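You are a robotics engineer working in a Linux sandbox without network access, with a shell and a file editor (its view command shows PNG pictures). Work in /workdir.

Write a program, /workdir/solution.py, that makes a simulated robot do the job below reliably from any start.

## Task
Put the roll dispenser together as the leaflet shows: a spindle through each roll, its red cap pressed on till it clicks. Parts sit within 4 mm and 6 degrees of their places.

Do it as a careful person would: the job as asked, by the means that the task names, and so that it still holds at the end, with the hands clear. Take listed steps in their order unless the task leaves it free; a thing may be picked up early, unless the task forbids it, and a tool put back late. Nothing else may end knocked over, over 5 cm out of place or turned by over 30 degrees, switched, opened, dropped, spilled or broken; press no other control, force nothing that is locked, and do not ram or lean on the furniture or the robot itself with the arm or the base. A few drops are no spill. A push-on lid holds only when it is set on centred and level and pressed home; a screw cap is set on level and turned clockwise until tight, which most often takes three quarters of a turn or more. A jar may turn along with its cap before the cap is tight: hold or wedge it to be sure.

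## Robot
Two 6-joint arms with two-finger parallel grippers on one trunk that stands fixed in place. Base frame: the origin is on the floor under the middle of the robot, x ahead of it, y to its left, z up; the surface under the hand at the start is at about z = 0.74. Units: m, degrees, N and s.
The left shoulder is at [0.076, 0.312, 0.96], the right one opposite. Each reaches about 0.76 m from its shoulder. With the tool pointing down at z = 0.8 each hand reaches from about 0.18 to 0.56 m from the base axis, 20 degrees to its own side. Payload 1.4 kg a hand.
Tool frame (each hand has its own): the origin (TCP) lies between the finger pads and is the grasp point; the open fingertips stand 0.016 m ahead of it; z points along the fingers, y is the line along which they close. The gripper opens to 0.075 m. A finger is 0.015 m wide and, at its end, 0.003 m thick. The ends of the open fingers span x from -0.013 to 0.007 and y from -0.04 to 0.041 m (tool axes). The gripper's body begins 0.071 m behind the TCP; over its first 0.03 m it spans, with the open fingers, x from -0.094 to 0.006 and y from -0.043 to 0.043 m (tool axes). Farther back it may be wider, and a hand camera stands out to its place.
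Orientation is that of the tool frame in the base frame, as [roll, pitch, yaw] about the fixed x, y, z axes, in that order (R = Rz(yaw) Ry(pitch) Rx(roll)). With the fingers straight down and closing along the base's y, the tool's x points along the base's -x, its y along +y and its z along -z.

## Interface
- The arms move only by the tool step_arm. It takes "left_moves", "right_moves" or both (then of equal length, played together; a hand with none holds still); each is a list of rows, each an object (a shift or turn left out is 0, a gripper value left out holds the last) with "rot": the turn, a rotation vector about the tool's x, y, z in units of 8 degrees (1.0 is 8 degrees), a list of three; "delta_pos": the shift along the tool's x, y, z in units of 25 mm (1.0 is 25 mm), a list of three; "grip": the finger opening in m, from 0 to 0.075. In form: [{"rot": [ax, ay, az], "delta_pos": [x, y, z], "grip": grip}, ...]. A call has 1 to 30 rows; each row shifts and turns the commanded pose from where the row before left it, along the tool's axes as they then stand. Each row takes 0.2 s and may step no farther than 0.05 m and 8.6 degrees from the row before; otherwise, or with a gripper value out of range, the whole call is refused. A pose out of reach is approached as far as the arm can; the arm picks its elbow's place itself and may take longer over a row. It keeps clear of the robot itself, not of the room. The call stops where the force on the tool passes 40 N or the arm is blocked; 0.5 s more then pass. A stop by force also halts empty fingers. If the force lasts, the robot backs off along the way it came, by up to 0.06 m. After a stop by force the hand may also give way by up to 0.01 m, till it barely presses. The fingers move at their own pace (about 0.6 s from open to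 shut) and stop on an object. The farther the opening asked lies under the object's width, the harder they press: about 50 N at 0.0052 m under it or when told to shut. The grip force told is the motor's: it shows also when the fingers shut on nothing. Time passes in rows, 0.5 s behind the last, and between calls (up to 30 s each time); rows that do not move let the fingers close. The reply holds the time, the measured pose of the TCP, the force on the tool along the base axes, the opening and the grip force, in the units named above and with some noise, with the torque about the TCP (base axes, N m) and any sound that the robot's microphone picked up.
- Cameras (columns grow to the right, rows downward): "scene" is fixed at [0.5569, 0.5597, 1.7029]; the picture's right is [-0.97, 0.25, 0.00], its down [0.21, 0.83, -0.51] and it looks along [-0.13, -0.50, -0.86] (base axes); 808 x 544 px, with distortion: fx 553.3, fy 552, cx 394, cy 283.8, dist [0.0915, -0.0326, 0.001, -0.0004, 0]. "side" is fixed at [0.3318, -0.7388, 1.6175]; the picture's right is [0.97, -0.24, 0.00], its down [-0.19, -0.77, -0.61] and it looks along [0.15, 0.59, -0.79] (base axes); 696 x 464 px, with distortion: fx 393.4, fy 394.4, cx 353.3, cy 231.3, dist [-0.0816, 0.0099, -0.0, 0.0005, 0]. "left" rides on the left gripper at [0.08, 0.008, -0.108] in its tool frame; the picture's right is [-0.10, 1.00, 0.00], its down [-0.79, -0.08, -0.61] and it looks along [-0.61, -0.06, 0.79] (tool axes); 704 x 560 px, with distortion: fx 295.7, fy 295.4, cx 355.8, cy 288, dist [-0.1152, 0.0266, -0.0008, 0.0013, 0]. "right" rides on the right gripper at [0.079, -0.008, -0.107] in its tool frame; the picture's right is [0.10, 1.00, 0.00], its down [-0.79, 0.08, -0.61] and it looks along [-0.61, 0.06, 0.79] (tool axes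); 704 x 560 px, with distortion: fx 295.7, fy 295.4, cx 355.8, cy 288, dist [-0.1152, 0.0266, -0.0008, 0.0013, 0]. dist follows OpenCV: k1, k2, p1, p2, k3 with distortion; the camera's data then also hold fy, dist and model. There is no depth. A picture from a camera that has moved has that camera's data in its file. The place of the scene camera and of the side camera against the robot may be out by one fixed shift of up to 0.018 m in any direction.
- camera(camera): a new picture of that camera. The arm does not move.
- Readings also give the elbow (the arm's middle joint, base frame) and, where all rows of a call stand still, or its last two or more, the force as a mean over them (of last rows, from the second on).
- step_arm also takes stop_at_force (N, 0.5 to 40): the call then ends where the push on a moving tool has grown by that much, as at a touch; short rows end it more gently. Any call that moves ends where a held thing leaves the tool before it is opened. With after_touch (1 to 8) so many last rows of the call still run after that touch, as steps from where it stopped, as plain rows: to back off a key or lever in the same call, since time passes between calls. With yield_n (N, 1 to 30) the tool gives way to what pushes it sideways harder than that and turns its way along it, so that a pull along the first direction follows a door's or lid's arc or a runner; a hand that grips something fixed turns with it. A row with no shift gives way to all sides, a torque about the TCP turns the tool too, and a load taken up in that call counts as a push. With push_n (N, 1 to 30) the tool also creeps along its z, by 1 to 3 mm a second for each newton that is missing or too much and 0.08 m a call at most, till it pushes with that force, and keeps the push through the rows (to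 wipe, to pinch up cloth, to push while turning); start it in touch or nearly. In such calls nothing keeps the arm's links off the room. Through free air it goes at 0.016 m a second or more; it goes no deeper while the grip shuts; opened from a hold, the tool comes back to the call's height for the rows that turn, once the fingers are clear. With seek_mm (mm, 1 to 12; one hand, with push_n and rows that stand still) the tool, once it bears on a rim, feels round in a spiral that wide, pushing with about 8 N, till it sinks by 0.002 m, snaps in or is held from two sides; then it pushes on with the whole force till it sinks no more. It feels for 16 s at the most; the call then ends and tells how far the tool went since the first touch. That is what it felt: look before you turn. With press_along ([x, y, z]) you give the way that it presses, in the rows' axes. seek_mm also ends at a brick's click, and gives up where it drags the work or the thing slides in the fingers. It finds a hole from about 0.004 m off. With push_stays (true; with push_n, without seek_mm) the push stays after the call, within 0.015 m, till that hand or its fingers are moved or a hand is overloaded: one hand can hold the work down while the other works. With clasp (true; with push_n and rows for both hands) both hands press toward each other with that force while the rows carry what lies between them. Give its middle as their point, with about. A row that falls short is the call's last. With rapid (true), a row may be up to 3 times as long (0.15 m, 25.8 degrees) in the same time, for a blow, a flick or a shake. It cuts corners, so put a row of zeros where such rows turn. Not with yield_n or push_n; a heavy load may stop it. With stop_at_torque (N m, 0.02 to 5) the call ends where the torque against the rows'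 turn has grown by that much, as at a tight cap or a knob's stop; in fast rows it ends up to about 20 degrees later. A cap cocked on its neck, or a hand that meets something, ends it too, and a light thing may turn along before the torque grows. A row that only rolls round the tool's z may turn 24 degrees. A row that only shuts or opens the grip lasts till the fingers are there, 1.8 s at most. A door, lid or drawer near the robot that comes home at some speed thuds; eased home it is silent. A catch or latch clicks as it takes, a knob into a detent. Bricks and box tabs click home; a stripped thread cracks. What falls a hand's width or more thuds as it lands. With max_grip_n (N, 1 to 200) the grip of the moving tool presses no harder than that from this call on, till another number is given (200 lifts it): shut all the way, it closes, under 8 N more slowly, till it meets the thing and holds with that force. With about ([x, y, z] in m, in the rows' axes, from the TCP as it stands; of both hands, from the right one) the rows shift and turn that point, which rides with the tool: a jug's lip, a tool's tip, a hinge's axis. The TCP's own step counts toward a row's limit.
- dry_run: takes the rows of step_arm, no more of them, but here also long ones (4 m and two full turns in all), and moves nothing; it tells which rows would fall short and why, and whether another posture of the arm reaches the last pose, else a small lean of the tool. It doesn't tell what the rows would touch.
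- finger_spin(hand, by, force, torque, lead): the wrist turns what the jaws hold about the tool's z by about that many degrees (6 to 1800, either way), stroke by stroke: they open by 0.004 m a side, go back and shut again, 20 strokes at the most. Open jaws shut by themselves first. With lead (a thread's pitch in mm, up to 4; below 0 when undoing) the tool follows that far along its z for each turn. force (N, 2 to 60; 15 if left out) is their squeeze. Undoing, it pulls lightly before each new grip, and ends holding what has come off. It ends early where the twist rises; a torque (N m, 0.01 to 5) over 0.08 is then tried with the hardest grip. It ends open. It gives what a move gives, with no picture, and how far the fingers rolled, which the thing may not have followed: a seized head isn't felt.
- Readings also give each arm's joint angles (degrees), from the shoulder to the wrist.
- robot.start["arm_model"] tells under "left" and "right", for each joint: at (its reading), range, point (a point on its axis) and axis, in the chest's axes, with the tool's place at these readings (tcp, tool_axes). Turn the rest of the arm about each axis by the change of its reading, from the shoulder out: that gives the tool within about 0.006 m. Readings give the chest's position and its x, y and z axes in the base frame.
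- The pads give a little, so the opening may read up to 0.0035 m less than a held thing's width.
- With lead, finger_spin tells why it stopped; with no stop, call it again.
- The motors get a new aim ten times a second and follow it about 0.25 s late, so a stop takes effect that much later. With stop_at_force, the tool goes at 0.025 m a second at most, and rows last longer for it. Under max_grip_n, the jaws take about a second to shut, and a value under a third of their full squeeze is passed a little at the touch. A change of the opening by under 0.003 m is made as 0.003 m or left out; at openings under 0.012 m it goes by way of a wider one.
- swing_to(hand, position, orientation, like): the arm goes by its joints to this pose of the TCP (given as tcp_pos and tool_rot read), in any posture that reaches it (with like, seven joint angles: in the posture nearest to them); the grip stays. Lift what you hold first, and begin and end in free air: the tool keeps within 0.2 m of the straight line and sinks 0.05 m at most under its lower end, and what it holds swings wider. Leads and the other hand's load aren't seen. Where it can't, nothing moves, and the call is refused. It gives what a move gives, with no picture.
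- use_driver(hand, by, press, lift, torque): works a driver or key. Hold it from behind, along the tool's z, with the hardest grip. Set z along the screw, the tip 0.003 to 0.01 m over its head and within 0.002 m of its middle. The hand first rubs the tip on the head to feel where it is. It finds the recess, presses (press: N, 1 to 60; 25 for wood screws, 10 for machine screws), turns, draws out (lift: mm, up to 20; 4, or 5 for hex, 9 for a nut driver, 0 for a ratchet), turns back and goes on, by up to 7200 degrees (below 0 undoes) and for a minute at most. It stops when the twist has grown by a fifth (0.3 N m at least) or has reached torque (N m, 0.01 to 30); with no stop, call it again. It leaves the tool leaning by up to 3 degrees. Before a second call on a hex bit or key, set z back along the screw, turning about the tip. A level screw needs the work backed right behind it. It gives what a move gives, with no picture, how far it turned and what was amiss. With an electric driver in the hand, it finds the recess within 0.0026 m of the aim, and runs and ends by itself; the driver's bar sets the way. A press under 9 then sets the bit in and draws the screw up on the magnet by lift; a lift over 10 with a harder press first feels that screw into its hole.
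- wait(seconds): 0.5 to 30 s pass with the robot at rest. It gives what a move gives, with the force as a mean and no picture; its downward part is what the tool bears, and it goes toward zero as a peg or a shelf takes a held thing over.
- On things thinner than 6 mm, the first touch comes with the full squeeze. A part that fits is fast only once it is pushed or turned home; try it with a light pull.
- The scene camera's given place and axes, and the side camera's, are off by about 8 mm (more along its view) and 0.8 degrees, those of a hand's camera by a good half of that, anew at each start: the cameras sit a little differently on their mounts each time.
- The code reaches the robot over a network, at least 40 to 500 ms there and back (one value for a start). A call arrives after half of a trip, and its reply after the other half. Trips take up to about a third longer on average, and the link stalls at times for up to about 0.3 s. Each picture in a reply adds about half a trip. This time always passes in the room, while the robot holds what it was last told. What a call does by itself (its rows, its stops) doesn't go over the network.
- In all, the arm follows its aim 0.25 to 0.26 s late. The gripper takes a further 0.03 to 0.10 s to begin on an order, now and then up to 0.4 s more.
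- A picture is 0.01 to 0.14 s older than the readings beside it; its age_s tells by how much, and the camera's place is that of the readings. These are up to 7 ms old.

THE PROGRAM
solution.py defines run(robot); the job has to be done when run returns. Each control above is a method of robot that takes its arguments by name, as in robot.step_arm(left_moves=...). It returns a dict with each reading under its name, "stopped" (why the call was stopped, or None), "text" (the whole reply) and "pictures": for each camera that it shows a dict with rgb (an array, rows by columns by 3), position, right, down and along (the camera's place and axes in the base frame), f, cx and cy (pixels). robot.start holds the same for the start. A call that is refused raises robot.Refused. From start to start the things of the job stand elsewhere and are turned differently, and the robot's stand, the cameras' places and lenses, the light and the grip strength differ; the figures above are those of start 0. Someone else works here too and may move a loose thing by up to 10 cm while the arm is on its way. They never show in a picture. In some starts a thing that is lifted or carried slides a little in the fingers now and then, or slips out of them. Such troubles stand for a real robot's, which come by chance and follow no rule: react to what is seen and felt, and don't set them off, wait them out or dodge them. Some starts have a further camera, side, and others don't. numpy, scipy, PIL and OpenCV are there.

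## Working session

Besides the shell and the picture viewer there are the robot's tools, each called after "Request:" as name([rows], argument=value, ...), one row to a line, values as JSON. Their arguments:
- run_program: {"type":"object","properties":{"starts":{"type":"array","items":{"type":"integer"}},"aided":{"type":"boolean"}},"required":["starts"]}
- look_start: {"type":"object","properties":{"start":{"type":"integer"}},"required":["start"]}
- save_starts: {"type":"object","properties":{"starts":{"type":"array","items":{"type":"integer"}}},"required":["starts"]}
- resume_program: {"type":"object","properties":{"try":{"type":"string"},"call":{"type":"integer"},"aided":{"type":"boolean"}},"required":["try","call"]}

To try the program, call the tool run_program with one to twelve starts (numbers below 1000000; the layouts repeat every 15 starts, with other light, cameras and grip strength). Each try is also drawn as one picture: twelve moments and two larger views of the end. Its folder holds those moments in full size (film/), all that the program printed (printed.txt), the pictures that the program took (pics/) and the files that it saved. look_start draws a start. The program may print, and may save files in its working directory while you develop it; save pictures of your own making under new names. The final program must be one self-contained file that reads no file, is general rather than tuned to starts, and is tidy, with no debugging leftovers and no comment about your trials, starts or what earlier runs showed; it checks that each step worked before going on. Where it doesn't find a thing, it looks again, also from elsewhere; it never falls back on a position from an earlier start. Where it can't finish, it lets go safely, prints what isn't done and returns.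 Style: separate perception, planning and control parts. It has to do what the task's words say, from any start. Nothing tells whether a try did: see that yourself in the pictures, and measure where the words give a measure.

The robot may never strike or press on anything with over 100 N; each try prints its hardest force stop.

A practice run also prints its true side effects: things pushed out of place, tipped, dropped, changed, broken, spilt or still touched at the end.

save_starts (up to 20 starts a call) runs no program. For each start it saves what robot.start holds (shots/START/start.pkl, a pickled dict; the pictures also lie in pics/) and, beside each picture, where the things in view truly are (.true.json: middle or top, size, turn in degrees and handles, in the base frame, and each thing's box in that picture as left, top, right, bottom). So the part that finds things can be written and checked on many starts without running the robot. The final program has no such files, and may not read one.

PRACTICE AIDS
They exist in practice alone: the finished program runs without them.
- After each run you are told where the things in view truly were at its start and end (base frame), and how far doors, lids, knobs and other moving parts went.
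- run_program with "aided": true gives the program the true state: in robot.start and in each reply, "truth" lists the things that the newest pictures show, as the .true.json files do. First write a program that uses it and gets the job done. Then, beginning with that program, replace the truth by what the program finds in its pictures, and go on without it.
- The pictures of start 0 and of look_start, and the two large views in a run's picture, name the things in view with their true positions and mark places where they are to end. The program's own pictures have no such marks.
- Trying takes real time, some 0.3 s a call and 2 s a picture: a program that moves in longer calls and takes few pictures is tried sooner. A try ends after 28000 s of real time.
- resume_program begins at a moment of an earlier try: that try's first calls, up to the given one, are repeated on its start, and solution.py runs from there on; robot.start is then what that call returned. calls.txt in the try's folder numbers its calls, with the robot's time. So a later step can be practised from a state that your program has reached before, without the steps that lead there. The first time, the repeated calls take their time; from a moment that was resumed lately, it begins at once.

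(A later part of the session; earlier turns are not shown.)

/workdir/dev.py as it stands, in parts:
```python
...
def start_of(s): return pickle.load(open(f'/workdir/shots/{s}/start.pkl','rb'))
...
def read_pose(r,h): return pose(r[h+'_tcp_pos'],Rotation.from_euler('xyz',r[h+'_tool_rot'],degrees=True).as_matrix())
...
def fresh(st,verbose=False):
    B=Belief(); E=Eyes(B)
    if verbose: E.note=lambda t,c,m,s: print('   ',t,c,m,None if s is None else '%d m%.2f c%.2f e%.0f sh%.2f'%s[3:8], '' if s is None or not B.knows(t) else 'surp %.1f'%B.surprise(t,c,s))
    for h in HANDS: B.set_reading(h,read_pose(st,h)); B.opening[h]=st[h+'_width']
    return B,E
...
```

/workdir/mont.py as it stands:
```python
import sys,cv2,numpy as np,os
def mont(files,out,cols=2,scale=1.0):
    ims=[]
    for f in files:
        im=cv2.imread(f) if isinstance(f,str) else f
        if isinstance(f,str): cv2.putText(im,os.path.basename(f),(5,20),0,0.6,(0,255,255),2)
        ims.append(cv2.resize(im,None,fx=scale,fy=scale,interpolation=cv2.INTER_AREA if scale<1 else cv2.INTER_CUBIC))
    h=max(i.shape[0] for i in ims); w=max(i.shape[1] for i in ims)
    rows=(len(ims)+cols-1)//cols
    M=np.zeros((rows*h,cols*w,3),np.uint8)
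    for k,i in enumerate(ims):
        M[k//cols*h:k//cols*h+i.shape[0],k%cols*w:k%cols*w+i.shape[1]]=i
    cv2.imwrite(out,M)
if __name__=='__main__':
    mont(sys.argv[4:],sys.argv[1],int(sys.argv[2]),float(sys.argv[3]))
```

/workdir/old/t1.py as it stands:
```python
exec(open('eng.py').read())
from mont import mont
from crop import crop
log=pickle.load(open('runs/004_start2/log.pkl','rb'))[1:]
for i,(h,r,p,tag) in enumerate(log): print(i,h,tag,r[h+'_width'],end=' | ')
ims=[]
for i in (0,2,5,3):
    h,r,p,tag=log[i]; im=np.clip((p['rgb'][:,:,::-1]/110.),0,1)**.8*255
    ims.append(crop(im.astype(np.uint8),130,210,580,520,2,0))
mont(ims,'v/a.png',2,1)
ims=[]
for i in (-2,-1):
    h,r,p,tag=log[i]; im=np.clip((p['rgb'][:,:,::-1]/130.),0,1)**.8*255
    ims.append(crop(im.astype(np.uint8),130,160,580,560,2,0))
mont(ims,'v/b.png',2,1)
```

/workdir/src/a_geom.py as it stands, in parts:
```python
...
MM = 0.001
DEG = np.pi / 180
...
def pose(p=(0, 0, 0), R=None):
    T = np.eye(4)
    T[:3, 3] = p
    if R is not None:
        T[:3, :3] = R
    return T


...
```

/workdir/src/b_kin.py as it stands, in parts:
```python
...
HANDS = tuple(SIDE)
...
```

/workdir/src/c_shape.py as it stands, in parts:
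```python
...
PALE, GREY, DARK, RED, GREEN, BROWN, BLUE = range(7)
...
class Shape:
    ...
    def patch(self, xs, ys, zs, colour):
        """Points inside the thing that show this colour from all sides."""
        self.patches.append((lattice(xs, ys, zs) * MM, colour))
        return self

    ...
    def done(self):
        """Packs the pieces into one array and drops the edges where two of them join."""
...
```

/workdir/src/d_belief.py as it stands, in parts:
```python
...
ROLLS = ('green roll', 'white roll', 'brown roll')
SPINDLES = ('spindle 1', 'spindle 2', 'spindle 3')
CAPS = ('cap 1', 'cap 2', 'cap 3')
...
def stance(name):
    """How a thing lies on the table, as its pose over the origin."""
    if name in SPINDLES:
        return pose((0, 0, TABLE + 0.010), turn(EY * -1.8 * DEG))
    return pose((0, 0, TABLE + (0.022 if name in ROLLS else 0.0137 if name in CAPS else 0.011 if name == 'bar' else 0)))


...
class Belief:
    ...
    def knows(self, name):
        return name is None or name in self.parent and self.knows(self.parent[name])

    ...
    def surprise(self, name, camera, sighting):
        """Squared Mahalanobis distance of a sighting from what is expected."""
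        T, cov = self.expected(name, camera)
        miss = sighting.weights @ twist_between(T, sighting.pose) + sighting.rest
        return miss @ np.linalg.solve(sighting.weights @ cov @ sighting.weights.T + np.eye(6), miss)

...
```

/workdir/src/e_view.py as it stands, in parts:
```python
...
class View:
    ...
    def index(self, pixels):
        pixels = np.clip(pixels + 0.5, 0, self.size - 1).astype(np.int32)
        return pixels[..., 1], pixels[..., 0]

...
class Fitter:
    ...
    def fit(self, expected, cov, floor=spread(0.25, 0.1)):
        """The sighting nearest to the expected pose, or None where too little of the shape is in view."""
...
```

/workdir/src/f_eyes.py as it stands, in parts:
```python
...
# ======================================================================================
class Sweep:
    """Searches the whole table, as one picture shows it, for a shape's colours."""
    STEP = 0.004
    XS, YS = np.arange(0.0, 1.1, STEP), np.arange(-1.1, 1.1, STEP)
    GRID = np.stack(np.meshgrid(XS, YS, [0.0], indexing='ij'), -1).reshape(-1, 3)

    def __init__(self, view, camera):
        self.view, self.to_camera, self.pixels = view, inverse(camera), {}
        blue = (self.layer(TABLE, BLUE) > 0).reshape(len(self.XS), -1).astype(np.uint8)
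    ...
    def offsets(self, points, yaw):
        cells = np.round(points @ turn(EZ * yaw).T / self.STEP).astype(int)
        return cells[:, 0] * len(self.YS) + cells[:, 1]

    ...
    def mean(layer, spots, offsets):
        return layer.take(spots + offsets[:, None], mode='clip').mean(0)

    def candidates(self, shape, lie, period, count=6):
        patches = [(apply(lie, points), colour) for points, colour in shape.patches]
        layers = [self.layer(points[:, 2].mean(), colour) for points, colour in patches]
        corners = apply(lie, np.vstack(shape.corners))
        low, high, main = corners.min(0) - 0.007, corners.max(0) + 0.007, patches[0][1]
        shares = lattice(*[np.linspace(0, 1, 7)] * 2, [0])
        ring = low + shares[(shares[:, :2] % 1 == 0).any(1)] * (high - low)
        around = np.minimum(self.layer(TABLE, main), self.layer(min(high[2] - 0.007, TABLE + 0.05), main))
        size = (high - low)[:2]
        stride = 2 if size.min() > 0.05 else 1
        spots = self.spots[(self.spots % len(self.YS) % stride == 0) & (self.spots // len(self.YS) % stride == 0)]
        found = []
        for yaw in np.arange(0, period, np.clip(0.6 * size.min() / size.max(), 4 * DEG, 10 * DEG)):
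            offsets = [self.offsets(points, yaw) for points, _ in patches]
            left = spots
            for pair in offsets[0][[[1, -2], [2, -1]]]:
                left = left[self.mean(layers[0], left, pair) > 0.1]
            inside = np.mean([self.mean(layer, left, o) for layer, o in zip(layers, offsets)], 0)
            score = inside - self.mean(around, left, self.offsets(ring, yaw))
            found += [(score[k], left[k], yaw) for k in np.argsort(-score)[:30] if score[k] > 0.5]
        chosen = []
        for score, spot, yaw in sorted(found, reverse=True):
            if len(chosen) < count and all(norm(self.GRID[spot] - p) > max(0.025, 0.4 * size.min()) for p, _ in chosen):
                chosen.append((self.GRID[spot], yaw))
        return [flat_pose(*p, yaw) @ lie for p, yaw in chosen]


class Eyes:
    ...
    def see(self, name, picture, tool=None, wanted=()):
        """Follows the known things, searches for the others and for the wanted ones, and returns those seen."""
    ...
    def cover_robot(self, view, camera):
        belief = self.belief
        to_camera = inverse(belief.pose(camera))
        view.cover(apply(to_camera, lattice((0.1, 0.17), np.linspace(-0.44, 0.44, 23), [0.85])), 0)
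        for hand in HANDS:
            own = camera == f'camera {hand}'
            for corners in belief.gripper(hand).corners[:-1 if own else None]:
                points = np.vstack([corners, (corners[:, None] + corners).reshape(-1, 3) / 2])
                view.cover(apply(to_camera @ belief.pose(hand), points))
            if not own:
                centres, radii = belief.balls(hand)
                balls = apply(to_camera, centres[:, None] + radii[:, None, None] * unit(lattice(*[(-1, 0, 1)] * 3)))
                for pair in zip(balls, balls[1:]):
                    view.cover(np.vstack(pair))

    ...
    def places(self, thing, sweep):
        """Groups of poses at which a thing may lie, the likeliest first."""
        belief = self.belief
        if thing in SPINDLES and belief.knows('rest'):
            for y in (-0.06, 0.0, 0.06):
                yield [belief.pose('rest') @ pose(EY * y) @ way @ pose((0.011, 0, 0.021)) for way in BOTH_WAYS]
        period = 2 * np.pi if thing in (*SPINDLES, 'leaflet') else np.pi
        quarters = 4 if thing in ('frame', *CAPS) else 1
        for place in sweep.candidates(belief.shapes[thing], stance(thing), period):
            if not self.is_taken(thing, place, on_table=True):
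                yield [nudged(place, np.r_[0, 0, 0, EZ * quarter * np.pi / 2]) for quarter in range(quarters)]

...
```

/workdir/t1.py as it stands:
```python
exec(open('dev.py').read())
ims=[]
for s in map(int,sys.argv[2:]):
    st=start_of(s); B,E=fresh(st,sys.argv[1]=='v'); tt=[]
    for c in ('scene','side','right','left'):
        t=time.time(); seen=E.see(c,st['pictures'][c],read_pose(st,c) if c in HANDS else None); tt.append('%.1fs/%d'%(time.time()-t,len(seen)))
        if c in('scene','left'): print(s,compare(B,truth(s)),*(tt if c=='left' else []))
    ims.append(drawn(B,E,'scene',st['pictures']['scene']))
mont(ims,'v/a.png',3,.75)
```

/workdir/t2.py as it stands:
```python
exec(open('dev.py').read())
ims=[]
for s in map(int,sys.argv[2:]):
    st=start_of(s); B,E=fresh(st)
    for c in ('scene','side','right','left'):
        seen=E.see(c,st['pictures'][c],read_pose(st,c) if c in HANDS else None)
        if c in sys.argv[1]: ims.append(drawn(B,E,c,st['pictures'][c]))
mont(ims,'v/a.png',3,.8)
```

View /workdir/v/a.png

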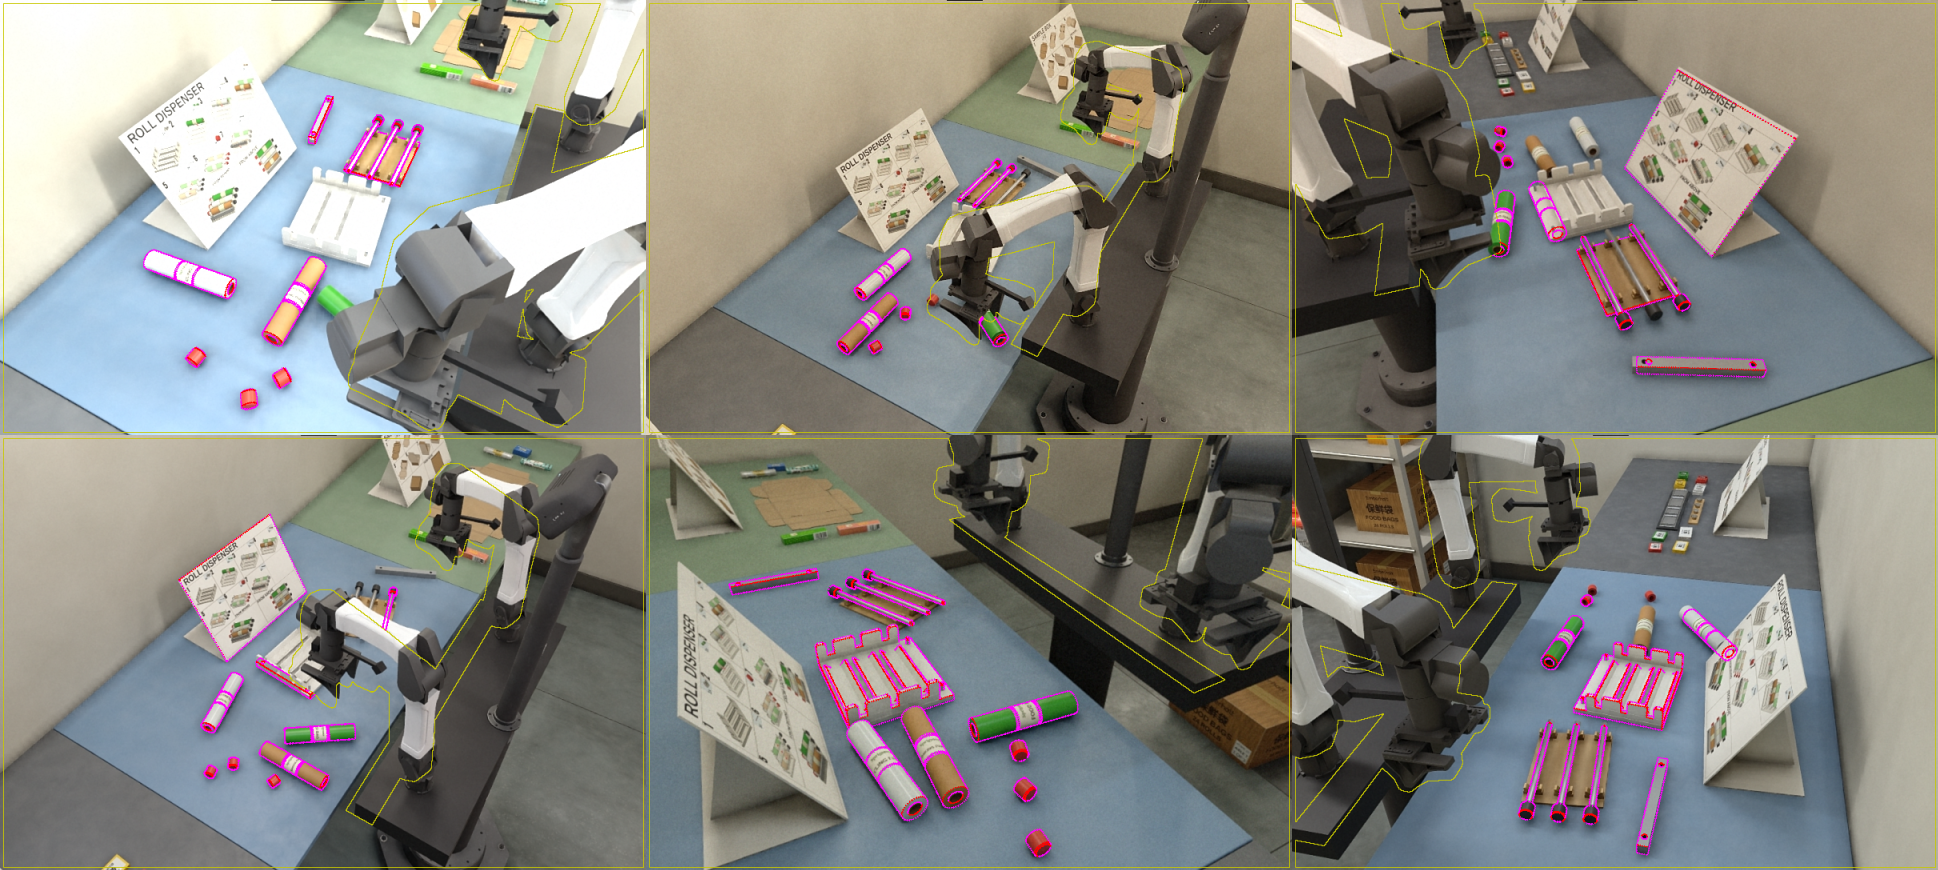

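```bash
cd /workdir; python3 - <<'E'
def sub(f,a,b,n=1):
    s=open(f).read(); assert s.count(a)>=1,(f,a); open(f,'w').write(s.replace(a,b) if n==0 else s.replace(a,b,n))
sub('src/f_eyes.py','''        belief = self.belief
        if thing in SPINDLES and belief.knows('rest'):
''','''        belief = self.belief
        if not all(map(belief.knows, MISTAKABLE.get(thing, ()))):
            return
        if thing in SPINDLES:
''')
sub('src/f_eyes.py','''class Sweep:''','''# Parts of these larger things can be taken for the thing, so they have to be found first.
MISTAKABLE = {'white roll': ['frame'], 'bar': ['frame'], **dict.fromkeys(SPINDLES, ['rest'])}


class Sweep:''')
s=open('dev.py').read()
a=s.index("    if verbose: E.note"); b=s.index("\n",a)
s=s[:a]+"    if verbose: chatty(E,verbose)"+s[b:]
s+='''
def chatty(E,who=True):
    fitter=E.fitter
    def wrapped(t,view,cam):
        F=fitter(t,view,cam); fit=F.fit
        def f(*a):
            s=fit(*a)
            if who is True or t in who: print('   ',t,cam[7:],'sd%.1f'%(np.sqrt(np.trace(a[1][:3,:3]))/MM),None if s is None else '%d m%.2f c%.2f e%.0f sh%.2f'%s[3:8], '' if s is None else 'surp %.1f'%E.belief.surprise(t,cam,s), '' if s is None else (E.belief.pose(cam)@s.pose)[:3,3]/MM)
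            return s
        F.fit=f; return F
    E.fitter=wrapped
'''
open('dev.py','w').write(s)
E
cat > t3.py <<'E'
exec(open('dev.py').read())
for s in map(int,sys.argv[3:]):
    print(s); st=start_of(s); B,E=fresh(st,sys.argv[1].split(','))
    for c in sys.argv[2].split(','):
        seen=E.see(c,st['pictures'][c],read_pose(st,c) if c in HANDS else None)
E
python3 t3.py leaflet scene,side 0 2 3 4 5 6 13 7; grep -n "leaflet" old/src_a/c_shape.py; sed -n '/def leaflet_shape/,/done()/p' old/src_a/c_shape.py
```

```text
0
    leaflet scene sd10.6 239 m0.26 c0.59 e-60 sh0.88 surp 1.4 [802.97 -48.76 738.43]
    leaflet scene sd10.9 273 m0.29 c0.60 e-51 sh1.00 surp 0.5 [ 884.49 -150.98  737.21]
    leaflet scene sd10.8 273 m0.36 c0.71 e-22 sh1.00 surp 3.9 [883.98 -61.86 737.89]
    leaflet scene sd10.8 273 m0.39 c0.90 e-5 sh1.00 surp 1.9 [ 749.25 -138.99  741.02]
    leaflet side sd10.2 140 m0.41 c0.73 e-2 sh1.00 surp 8.7 [824.41 -63.91 740.06]
    leaflet side sd10.4 273 m0.31 c0.75 e-42 sh1.00 surp 5.6 [855.25  42.06 739.41]
    leaflet side sd10.1 273 m0.42 c0.68 e15 sh1.00 surp 6.0 [ 792.59 -132.31  739.89]
    leaflet side sd10.5 273 m0.46 c0.81 e22 sh1.00 surp 6.1 [919.7  124.77 739.68]
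    leaflet side sd10.2 273 m0.42 c0.90 e6 sh1.00 surp 7.2 [ 881.97 -139.32  739.67]
    leaflet side sd10.3 127 m0.35 c0.75 e-14 sh1.00 surp 1.9 [898.78 -31.7  739.63]
2
    leaflet scene sd11.0 157 m0.50 c0.93 e24 sh0.58 surp 0.6 [730.89 -72.85 739.93]
    leaflet scene sd10.9 273 m0.32 c0.68 e-32 sh1.00 surp 0.8 [884.69  34.56 741.16]
    leaflet scene sd11.1 273 m0.27 c0.63 e-59 sh1.00 surp 1.3 [897.73 -51.63 742.09]
    leaflet side sd11.5 249 m0.51 c0.82 e40 sh0.91 surp 2.4 [693.23 161.88 740.42]
    leaflet side sd11.6 99 m0.34 c0.84 e-9 sh0.81 surp 0.3 [748.54  87.75 739.8 ]
    leaflet side sd11.7 200 m0.56 c0.71 e37 sh1.00 surp 2.0 [864.74  46.33 741.18]
    leaflet side sd11.4 65 m0.52 c0.81 e12 sh0.57 surp 1.2 [567.4  183.36 740.35]
    leaflet side sd11.4 131 m0.46 c0.52 e10 sh0.67 surp 9.0 [499.48 281.08 739.27]
    leaflet side sd11.8 273 m0.45 c0.84 e17 sh1.00 surp 2.3 [ 873.82 -123.15  740.01]
3
    leaflet scene sd11.7 273 m0.58 c0.82 e81 sh1.00 surp 1.5 [743.63 146.61 744.46]
    leaflet scene sd11.9 265 m0.19 c0.64 e-86 sh1.00 surp 4.8 [822.4  100.41 737.84]
    leaflet scene sd11.6 234 m0.29 c0.61 e-34 sh1.00 surp 0.9 [617.84  -6.88 741.1 ]
    leaflet scene sd12.3 273 m0.23 c0.90 e-70 sh1.00 surp 1.7 [904.15  -8.8  741.98]
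    leaflet scene sd11.4 258 m0.34 c0.56 e-26 sh0.95 surp 5.0 [447.43  20.88 739.25]
    leaflet scene sd12.0 273 m0.31 c0.84 e-35 sh1.00 surp 2.5 [885.01 156.48 740.93]
    leaflet side sd11.8 136 m0.51 c0.85 e23 sh1.00 surp 8.1 [857.19 147.32 732.31]
    leaflet side sd11.8 183 m0.33 c0.93 e-23 sh1.00 surp 1.3 [885.25 252.83 739.01]
    leaflet side sd11.7 105 m0.30 c0.82 e-18 sh0.91 surp 0.5 [814.85  37.12 739.67]
    leaflet side sd11.7 141 m0.57 c0.85 e35 sh1.00 surp 19.0 [820.08 127.13 743.2 ]
4
    leaflet scene sd11.5 254 m0.18 c0.81 e-91 sh0.93 surp 2.4 [ 701.83 -393.98  740.47]
    leaflet scene sd11.6 187 m0.44 c0.86 e6 sh0.96 surp 7.3 [ 700.27 -317.79  740.61]
    leaflet side sd10.9 273 m0.37 c0.82 e-15 sh1.00 surp 0.2 [ 826.01 -501.18  739.93]
    leaflet side sd10.4 273 m0.39 c0.71 e-5 sh1.00 surp 0.4 [ 658.37 -284.48  740.38]
    leaflet side sd10.6 273 m0.52 c0.86 e53 sh1.00 surp 2.4 [ 640.16 -384.08  740.06]
    leaflet side sd10.7 273 m0.49 c0.64 e28 sh1.00 surp 0.5 [ 692.37 -473.05  740.53]
    leaflet side sd10.6 273 m0.37 c0.76 e-12 sh1.00 surp 0.8 [ 822.27 -375.85  740.11]
5
    leaflet scene sd11.9 273 m0.56 c0.90 e72 sh1.00 surp 4.7 [ 880.74 -307.34  740.13]
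    leaflet scene sd11.7 130 m0.34 c0.92 e-16 sh1.00 surp 2.4 [ 849.71 -403.01  740.21]
    leaflet scene sd11.5 136 m0.29 c0.64 e-22 sh1.00 surp 10.8 [ 743.91 -460.05  740.88]
    leaflet scene sd12.1 273 m0.23 c0.78 e-69 sh1.00 surp 1.4 [ 885.1  -183.7   739.45]
    leaflet scene sd11.7 273 m0.25 c0.69 e-60 sh1.00 surp 15.4 [ 874.69 -559.86  742.5 ]
    leaflet side sd11.1 182 m0.37 c0.77 e-13 sh0.92 surp 3.6 [ 736.58 -236.68  740.22]
    leaflet side sd11.3 200 m0.35 c0.62 e-17 sh1.00 surp 2.1 [ 827.4  -366.24  740.17]
    leaflet side sd11.4 251 m0.55 c0.94 e60 sh1.00 surp 8.1 [ 879.57 -405.48  739.58]
    leaflet side sd11.0 179 m0.22 c0.45 e-44 sh0.93 surp 0.8 [ 698.02 -168.93  739.55]
    leaflet side sd11.3 226 m0.46 c0.85 e19 sh1.00 surp 6.4 [ 855.7  -299.91  739.96]
    leaflet side sd10.5 127 m0.20 c0.26 e-42 sh0.85 surp 1.0 [ 348.68 -152.14  738.79]
6
    leaflet scene sd12.4 273 m0.45 c0.69 e26 sh1.00 surp 4.9 [751.1  122.55 742.84]
    leaflet scene sd12.6 261 m0.46 c0.70 e29 sh0.96 surp 3.0 [783.6  245.14 738.16]
    leaflet scene sd12.6 273 m0.26 c0.41 e-57 sh1.00 surp 4.6 [889.77 174.59 732.82]
    leaflet scene sd12.7 264 m0.41 c0.62 e3 sh0.97 surp 0.7 [766.98 358.15 741.35]
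    leaflet side sd12.2 86 m0.45 c0.93 e7 sh0.92 surp 2.4 [765.92 200.27 739.52]
    leaflet side sd12.1 264 m0.61 c0.62 e85 sh0.97 surp 4.6 [606.47 298.61 739.2 ]
13
    leaflet scene sd11.8 273 m0.33 c0.68 e-28 sh1.00 surp 0.8 [745.54 -17.98 740.04]
    leaflet scene sd11.6 273 m0.55 c0.96 e69 sh1.00 surp 5.0 [719.46  93.82 738.85]
    leaflet scene sd11.3 204 m0.27 c0.66 e-41 sh0.75 surp 0.8 [769.62 143.95 740.78]
    leaflet scene sd12.2 69 m0.51 c0.73 e13 sh0.74 surp 6.0 [ 753.1  -181.86  742.1 ]
    leaflet side sd11.3 251 m0.47 c0.75 e24 sh0.92 surp 4.4 [772.81 215.67 739.74]
    leaflet side sd11.3 111 m0.32 c0.70 e-17 sh0.97 surp 1.9 [811.77 155.85 738.92]
    leaflet side sd11.2 178 m0.53 c0.75 e37 sh0.89 surp 3.3 [714.89 164.18 738.89]
    leaflet side sd11.4 114 m0.49 c0.79 e13 sh1.00 surp 3.2 [918.62 114.68 740.76]
    leaflet side sd11.4 273 m0.37 c0.65 e-19 sh1.00 surp 14.2 [884.59   1.66 740.36]
7
    leaflet scene sd11.9 176 m0.23 c0.78 e-47 sh0.90 surp 0.9 [874.36 -44.91 739.78]
    leaflet scene sd11.7 273 m1.00 c1.00 e271 sh1.00 surp 1.3 [752.59 -63.61 736.41]
    leaflet side sd9.5 273 m0.99 c0.91 e267 sh1.00 surp 1.9 [731.59 -68.6  740.21]
207:def leaflet_shape():
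def leaflet_shape():
    """Origin under the middle of the sheet's lower edge, y to the back."""
    shape = Shape(8.0).prism((-210, 210), [(0, 0), (1, 0), (151, 265), (150, 265)], PALE)
    shape.bulk([(x, y, z) for x in (-205, 205) for y, z in [(10, 0), (193, 0), (128, 212)]])
    for share in (0.04, 0.3, 0.6):
        shape.patch(range(-195, 196, 65), [150 * share], [265 * share], PALE)
    return shape.done()
```

```bash
cd /workdir; cat > ed.py <<'E'
def sub(f,a,b,n=1):
    f='/workdir/src/'+f if '/' not in f else f
    s=open(f).read(); assert s.count(a)>=1,(f,a); open(f,'w').write(s.replace(a,b) if n==0 else s.replace(a,b,n))
def between(f,a,b,new):
    f='/workdir/src/'+f if '/' not in f else f
    s=open(f).read(); i=s.index(a); j=s.index(b,i) if b else len(s); open(f,'w').write(s[:i]+new+s[j:])
E
python3 - <<'E'
from ed import *
sub('c_shape.py','''    for share in (0.04, 0.3, 0.6):
        shape.patch(range(-195, 196, 65), [150 * share], [265 * share], PALE)
    return shape.done()''','''    shape.patch(range(-200, 201, 50), [4], [7], PALE).patch((-203, 203), [45], [80], PALE)
    return shape.patch(range(-200, 201, 50), [-12], [0], BLUE).patch((-222, 222), [0], [0], BLUE).done()''')
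sub('f_eyes.py','''            score = inside - self.mean(around, left, self.offsets(ring, yaw))
''','''            score = 2 * inside if patches[-1][1] == BLUE else inside - self.mean(around, left, self.offsets(ring, yaw))
''')
sub('f_eyes.py','''> max(0.025, 0.4 * size.min())''','''> np.clip(0.4 * size.min(), 0.025, 0.05)''')
E
python3 t3.py leaflet scene,side 0 2 3 4 5 6 13 7 | awk 'NF==1 || ($5>"m0.6")'
```

```text
0
    leaflet scene sd10.5 273 m1.00 c1.00 e271 sh1.00 surp 3.8 [723.59 -73.5  743.42]
    leaflet side sd9.2 273 m1.00 c1.00 e273 sh1.00 surp 0.6 [723.99 -66.49 740.35]
2
    leaflet scene sd10.8 257 m0.88 c1.00 e209 sh0.94 surp 1.1 [690.43  26.57 742.26]
    leaflet side sd11.3 248 m0.96 c0.95 e230 sh0.91 surp 0.6 [690.92  28.71 744.82]
3
    leaflet scene sd11.8 273 m1.00 c1.00 e259 sh1.00 surp 10.6 [742.36 109.23 745.01]
    leaflet side sd15.2 248 m0.98 c1.00 e241 sh0.91 surp 0.9 [743.12 106.28 746.18]
4
    leaflet scene sd11.5 260 m1.00 c1.00 e258 sh0.95 surp 0.8 [ 622.54 -274.58  738.75]
    leaflet side sd9.6 273 m0.99 c0.98 e270 sh1.00 surp 1.4 [ 624.65 -283.01  742.43]
5
    leaflet scene sd11.5 273 m1.00 c1.00 e271 sh1.00 surp 5.0 [ 734.   -375.96  737.4 ]
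    leaflet side sd9.7 273 m0.90 c0.87 e231 sh1.00 surp 1.9 [ 733.24 -385.76  741.65]
6
13
    leaflet scene sd11.6 273 m0.61 c0.78 e95 sh1.00 surp 2.3 [715.74  73.3  739.64]
    leaflet side sd11.3 273 m1.00 c1.00 e273 sh1.00 surp 5.5 [724.73 119.82 740.  ]
7
    leaflet scene sd11.7 273 m1.00 c1.00 e271 sh1.00 surp 0.7 [752.64 -63.48 736.31]
    leaflet side sd9.5 273 m0.99 c0.91 e267 sh1.00 surp 1.9 [731.59 -68.55 740.21]
```

```bash
cd /workdir; python3 - <<'E'
from ed import *
sub('f_eyes.py','def candidates(self, shape, lie, period, count=6):','def candidates(self, shape, lie, yaws, count=6):')
sub('f_eyes.py','''for yaw in np.arange(0, period, np.clip(0.6 * size.min() / size.max(), 4 * DEG, 10 * DEG)):''','for yaw in yaws:')
sub('f_eyes.py','''        period = 2 * np.pi if thing in (*SPINDLES, 'leaflet') else np.pi
''','')
sub('f_eyes.py','stance(thing), period):','stance(thing), np.array(SEARCH_YAWS[thing]) * DEG):')
sub('f_eyes.py','''

class Sweep:''','''
SEARCH_YAWS = {'leaflet': range(-140, -39, 2), 'bar': range(0, 180, 5), **dict.fromkeys(SPINDLES, range(0, 360, 5)),
               **dict.fromkeys(('frame', 'rest', *ROLLS), range(0, 180, 6)), **dict.fromkeys(CAPS, range(0, 180, 10))}


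class Sweep:''')
E
python3 t1.py q 0 1 2 3 4 5 6 7 8 9 10 11 12 13 14 2>&1 | cut -c1-200
```

```text
0 frame:6/0 rest:11/0 green:10/0 white:12/-1 brown:7/-1 s1:11/-1 s2:10/0 s3:9/0 leaflet:(0.723 -0.073 -86) bar:12/0 c1:11/179 c2:10/178 c3:9/179
0 frame:2/0 rest:4/0 green:3/0 white:2/0 brown:1/0 s1:4/0 s2:4/0 s3:4/0 leaflet:(0.721 -0.065 -85) bar:6/0 c1:2/0 c2:2/-179 c3:2/0 4.2s/13 0.8s/11 1.5s/12 1.1s/8
1 frame:8/0 rest:8/0 green:11/0 white:7/0 brown:10/0 s1:6/0 s2:5/0 s3:5/0 leaflet:(0.688 0.237 -94) bar:6/0 c1:11/0 c2:11/0 c3:10/1
1 frame:3/0 rest:1/0 green:5/0 white:2/0 brown:5/0 s1:2/0 s2:2/0 s3:2/0 leaflet:(0.687 0.232 -94) bar:2/0 c1:5/0 c2:6/0 c3:4/0 3.6s/13 0.7s/12 1.1s/9 1.0s/10
2 frame:18/0 rest:21/0 green:17/0 white:17/0 brown:18/0 s1:19/0 s2:19/0 s3:19/0 leaflet:(0.690 0.028 -89) bar:- c1:17/0 c2:17/0 c3:17/-179
2 frame:8/0 rest:8/0 green:6/0 white:6/0 brown:6/0 s1:7/0 s2:8/0 s3:7/0 leaflet:(0.697 0.037 -89) bar:- c1:6/0 c2:5/-11 c3:6/-179 4.1s/12 1.5s/9 1.7s/11 1.7s/11
3 frame:- rest:16/0 green roll:- white roll:- brown:17/0 s1:17/0 s2:17/0 s3:17/0 leaflet:(0.743 0.109 -92) bar:- c1:17/-177 c2:16/179 c3:17/-177
3 frame:7/0 rest:7/0 green:8/0 white:9/0 brown:8/0 s1:8/0 s2:8/0 s3:7/0 leaflet:(0.740 0.101 -91) bar:8/0 c1:8/-177 c2:8/179 c3:9/-178 7.5s/9 2.4s/8 2.0s/5 1.2s/13
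4 frame:13/0 rest:11/0 green:13/0 white roll:- brown roll:- s1:12/0 s2:12/0 s3:12/0 leaflet:(0.623 -0.274 -86) bar:9/0 c1:15/-174 c2:16/-174 cap 3:-
4 frame:3/0 rest:2/0 green:4/0 white:4/0 brown:4/0 s1:2/0 s2:3/0 s3:3/0 leaflet:(0.627 -0.284 -88) bar:2/0 c1:5/1 c2:5/-176 c3:5/0 4.7s/10 1.5s/13 1.3s/11 1.2s/12
5 frame:15/0 rest:15/0 green:14/0 white:14/0 brown:15/0 s1:16/0 s2:15/0 s3:15/0 leaflet:(0.734 -0.376 -74) bar:15/0 c1:14/-177 c2:15/-174 c3:12/85
5 frame:- rest:10/0 green:12/0 white:12/0 brown:12/0 s1:10/0 s2:10/0 s3:11/0 leaflet:(0.730 -0.385 -75) bar:9/0 c1:11/-177 c2:13/3 c3:6/86 4.1s/13 3.3s/9 3.2s/9 1.1s/6
6 frame:14/0 rest:10/-1 green:15/0 white:36/0 brown roll:- s1:11/-1 s2:10/0 s3:11/0 leaflet:(0.726 0.120 -86) bar:9/0 c1:17/169 cap 2:- cap 3:-
6 frame:10/0 rest:10/0 green:9/0 white:10/0 brown:10/0 s1:10/0 s2:10/0 s3:11/0 leaflet:(0.724 0.117 -85) bar:10/0 c1:9/173 c2:10/0 c3:9/0 5.9s/10 1.5s/12 1.1s/7 1.1s/13
7 frame:32/0 rest:27/-1 green roll:- white:41/-1 brown:39/-1 s1:26/-1 s2:25/-1 spindle 3:- leaflet:(0.753 -0.064 -79) bar:22/0 c1:42/178 cap 2:- cap 3:-
7 frame:4/0 rest:3/0 green:5/0 white:7/0 brown:6/0 s1:3/0 s2:2/0 s3:2/0 leaflet:(0.724 -0.064 -79) bar:2/0 c1:7/0 c2:7/0 c3:6/-179 3.4s/9 1.6s/13 1.1s/12 0.9s/6
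8 frame:10/0 rest:10/0 green:9/0 white:14/0 brown:8/0 s1:11/0 s2:11/0 s3:11/0 leaflet:(0.748 0.150 -78) bar:11/0 c1:10/-179 c2:10/177 c3:9/-179
8 frame:0/0 rest:2/0 green:0/0 white:3/0 brown:1/0 s1:3/0 s2:1/0 s3:1/0 leaflet:(0.744 0.140 -78) bar:4/0 c1:1/0 c2:1/-178 c3:1/-177 2.8s/13 0.6s/10 1.2s/8 0.9s/12
9 frame:- rest:37/0 green roll:- white roll:- brown:20/0 s1:24/0 s2:25/0 s3:24/0 leaflet:(0.689 0.034 -93) bar:- c1:21/179 c2:21/0 cap 3:-
9 frame:9/0 rest:7/0 green:8/0 white:11/0 brown:11/0 s1:8/0 s2:7/0 s3:7/0 leaflet:(0.714 0.051 -93) bar:7/0 c1:10/0 c2:10/0 c3:10/0 4.2s/8 2.5s/13 1.1s/8 1.1s/10
10 frame:30/0 rest:- green:28/0 white:31/0 brown:30/0 spindle 1:- spindle 2:- spindle 3:- leaflet:(0.658 0.248 -90) bar:33/0 c1:30/179 c2:27/-1 c3:27/0
10 frame:7/0 rest:1/0 green:5/0 white:5/0 brown:5/0 s1:7/0 s2:6/0 s3:7/0 leaflet:(0.670 0.276 -89) bar:14/0 c1:5/0 c2:4/0 c3:4/1 3.7s/9 1.1s/13 1.1s/11 1.2s/7
11 frame:14/0 rest:12/0 green:15/0 white roll:- brown roll:- s1:13/0 s2:13/0 s3:14/0 leaflet:(0.722 -0.231 -82) bar:12/0 c1:17/-171 c2:17/-1 c3:18/7
11 frame:8/0 rest:11/0 green:7/0 white:9/0 brown:8/0 s1:11/0 s2:11/0 s3:10/0 leaflet:(0.739 -0.239 -83) bar:11/0 c1:9/3 c2:7/-1 c3:7/2 4.7s/11 1.1s/13 1.1s/8 1.3s/9
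12 frame:- rest:- green:22/0 white roll:- brown:21/-1 spindle 1:- spindle 2:- spindle 3:- leaflet:(0.759 -0.072 -95) bar:- c1:21/-1 c2:21/-1 c3:22/177
12 frame:7/0 rest:10/0 green:5/0 white:5/0 brown:4/0 s1:9/1 s2:12/0 s3:16/0 leaflet:(0.769 -0.051 -95) bar:- c1:3/0 c2:3/0 c3:4/179 2.0s/6 1.4s/10 1.7s/4 3.9s/11
13 frame:4/0 rest:4/-1 green:1/0 white:4/0 brown:3/0 s1:4/0 s2:3/0 s3:3/0 leaflet:(0.721 0.121 -95) bar:5/0 c1:1/0 c2:2/0 c3:2/0
13 frame:5/0 rest:8/0 green:4/0 white:4/0 brown:4/0 s1:7/0 s2:8/0 s3:9/0 leaflet:(0.724 0.120 -94) bar:9/0 c1:2/0 c2:4/0 c3:4/0 4.1s/13 0.9s/11 1.2s/13 1.1s/10
14 frame:15/0 rest:14/0 green:17/0 white:18/0 brown:18/0 s1:14/0 s2:13/0 s3:14/0 leaflet:(0.715 -0.318 -90) bar:10/0 c1:20/-4 c2:20/-3 c3:17/178
14 frame:8/0 rest:7/0 green:8/0 white:9/0 brown:9/0 s1:7/0 s2:7/0 s3:7/0 leaflet:(0.714 -0.321 -89) bar:6/0 c1:11/-1 c2:10/0 c3:8/0 3.6s/13 0.8s/11 1.1s/13 1.2s/5
```

```bash
cd /workdir; python3 t3.py "frame,cap 3" scene,side,right,left 5 | cut -c1-120;  python3 t3.py bar scene,side,right,left 2 12 | cut -c1-120; python3 t2.py scene,side,right 5 2 12
```

```text
5
    frame scene sd15.6 756 m0.41 c0.84 e-6 sh0.91 surp 2.3 [ 356.85 -257.32  740.89]
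    frame scene sd15.6 1026 m0.75 c0.93 e550 sh1.00 surp 6.5 [ 375.22 -229.58  727.49]
    frame scene sd15.6 800 m0.30 c0.91 e-145 sh0.88 surp 3.0 [ 352.55 -245.74  738.84]
    frame scene sd15.6 954 m0.71 c0.91 e436 sh0.95 surp 4.5 [ 343.22 -230.51  726.89]
    cap 3 scene sd12.0 72 m0.93 c0.91 e64 sh0.87 surp 4.1 [579.2   73.26 753.75]
    cap 3 scene sd12.0 94 m0.80 c1.00 e64 sh0.93 surp 6.6 [585.52  92.8  754.23]
    cap 3 scene sd12.0 41 m0.85 c0.96 e31 sh0.69 surp 5.5 [582.15  92.25 754.48]
    cap 3 scene sd12.0 61 m0.85 c1.00 e47 sh0.94 surp 7.4 [585.32  92.73 754.01]
    frame side sd31.5 1111 m0.52 c0.66 e203 sh1.00 surp 0.3 [ 372.42 -218.22  745.11]
    cap 3 side sd14.0 89 m0.51 c0.98 e17 sh0.88 surp 4.4 [588.01  96.11 753.42]
    frame side sd11.7 1113 m0.52 c0.66 e204 sh1.00 surp 6.4 [ 372.96 -219.9   740.84]
    cap 3 side sd18.0 94 m0.79 c0.75 e62 sh0.93 surp 59.5 [579.86  97.48 753.79]
    frame side sd10.5 1132 m0.23 c0.54 e-318 sh0.95 surp 2.1 [ 365.06 -212.57  740.08]
    frame side sd10.5 1062 m0.33 c0.66 e-141 sh0.97 surp 4.2 [ 365.63 -222.86  740.06]
    frame side sd10.5 1209 m0.28 c0.53 e-276 sh0.99 surp 4.0 [ 379.09 -202.61  740.05]
    frame side sd10.5 1113 m0.52 c0.66 e201 sh1.00 surp 4.1 [ 372.86 -220.11  740.82]
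    frame side sd11.1 575 m0.27 c0.45 e-127 sh0.58 surp 9.1 [ 712.32 -196.23  739.68]
    frame side sd11.1 442 m0.27 c0.54 e-107 sh0.46 surp 3.5 [ 723.66 -193.06  739.67]
    frame side sd11.1 495 m0.23 c0.42 e-135 sh0.52 surp 2.7 [ 720.6  -204.34  739.72]
    frame side sd11.1 416 m0.26 c0.41 e-112 sh0.44 surp 2.0 [ 742.61 -198.51  740.05]
    cap 3 right sd2.0 76 m0.41 c0.45 e2 sh0.89 surp 5.8 [573.18  93.77 754.42]
    cap 3 right sd11.5 45 m0.42 c0.86 e3 sh0.53 surp 59.5 [584.4   94.53 753.65]
    frame right sd10.0 986 m0.39 c0.83 e-46 sh0.88 surp 4.5 [ 365.16 -205.68  739.69]
    frame right sd10.0 924 m0.24 c0.80 e-240 sh0.83 surp 5.0 [ 372.19 -183.7   740.25]
    frame right sd10.0 915 m0.25 c0.77 e-237 sh0.90 surp 6.0 [ 343.04 -188.01  740.19]
    frame right sd10.0 877 m0.25 c0.80 e-212 sh0.81 surp 2.1 [ 370.12 -189.82  739.97]
    frame right sd9.8 785 m0.23 c0.75 e-228 sh0.82 surp 1.8 [ 301.06 -206.17  740.15]
    frame right sd9.8 943 m0.23 c0.76 e-271 sh0.89 surp 3.4 [ 314.5  -201.06  740.41]
    frame right sd9.8 732 m0.24 c0.70 e-204 sh0.78 surp 2.0 [ 311.85 -218.15  739.86]
    frame right sd9.8 955 m0.21 c0.76 e-305 sh0.91 surp 3.1 [ 325.77 -203.24  739.93]
    frame right sd10.0 889 m0.23 c0.71 e-250 sh0.77 surp 2.5 [ 312.2  -141.69  740.03]
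    frame right sd10.0 863 m0.21 c0.75 e-252 sh0.78 surp 5.5 [ 316.3  -140.8   740.27]
    frame right sd10.0 885 m0.14 c0.63 e-363 sh0.79 surp 1.4 [ 315.38 -145.77  740.22]
    frame right sd10.0 962 m0.19 c0.72 e-325 sh0.95 surp 7.2 [ 335.08 -138.35  740.06]
    cap 3 left sd1.8 77 m0.47 c0.70 e11 sh0.88 surp 15.4 [577.2   94.82 752.64]
    cap 3 left sd11.5 38 m0.50 c0.56 e8 sh0.43 surp 177.7 [587.59  87.92 753.74]
2
    bar side sd12.4 233 m0.30 c0.86 e-42 sh1.00 surp 3.6 [ 353.71 -719.64  755.16]
    bar side sd12.2 234 m0.32 c0.97 e-22 sh1.00 surp 2.7 [ 796.11 -637.03  753.79]
    bar side sd12.2 234 m0.33 c0.95 e-29 sh1.00 surp 3.2 [ 834.41 -637.12  754.02]
    bar right sd10.9 233 m0.24 c1.00 e-50 sh1.00 surp 6.0 [737.36 582.97 751.53]
    bar right sd10.9 196 m0.29 c1.00 e-27 sh0.84 surp 6.2 [702.79 583.06 751.49]
    bar right sd11.0 234 m0.33 c1.00 e-19 sh1.00 surp 6.1 [847.62 582.25 751.93]
    bar right sd10.9 233 m0.24 c1.00 e-50 sh1.00 surp 5.8 [770.64 582.85 751.59]
    bar right sd11.0 234 m0.28 c1.00 e-41 sh1.00 surp 6.3 [812.   582.34 751.85]
    bar left sd11.0 176 m0.55 c0.99 e31 sh0.76 surp 16.5 [ 861.81 -622.35  753.28]
    bar left sd9.3 113 m0.61 c0.84 e35 sh1.00 surp 2.1 [160.39 158.69 750.77]
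    bar left sd11.0 167 m0.56 c0.99 e34 sh0.72 surp 22.9 [ 849.13 -620.98  753.87]
    bar left sd10.3 113 m0.38 c0.67 e-2 sh0.48 surp 6.2 [ 520.54 -180.82  750.91]
    bar left sd10.4 89 m0.56 c0.56 e19 sh0.38 surp 6.3 [ 591.47 -208.64  750.74]
12
    bar left sd10.2 120 m0.43 c0.83 e10 sh0.52 surp 3.7 [ 573.17 -235.67  750.58]
    bar left sd10.9 222 m0.26 c0.99 e-41 sh0.95 surp 8.6 [ 771.71 -579.54  752.37]
    bar left sd10.9 233 m0.24 c0.98 e-52 sh1.00 surp 8.1 [ 831.94 -579.32  752.61]
    bar left sd10.9 234 m0.24 c0.99 e-50 sh1.00 surp 8.1 [ 797.49 -579.46  752.43]
    bar left sd11.0 233 m0.24 c0.97 e-49 sh1.00 surp 8.8 [ 874.11 -578.85  752.89]
    bar left sd10.3 94 m0.64 c0.76 e38 sh0.41 surp 5.4 [ 590.03 -283.39  750.63]
```

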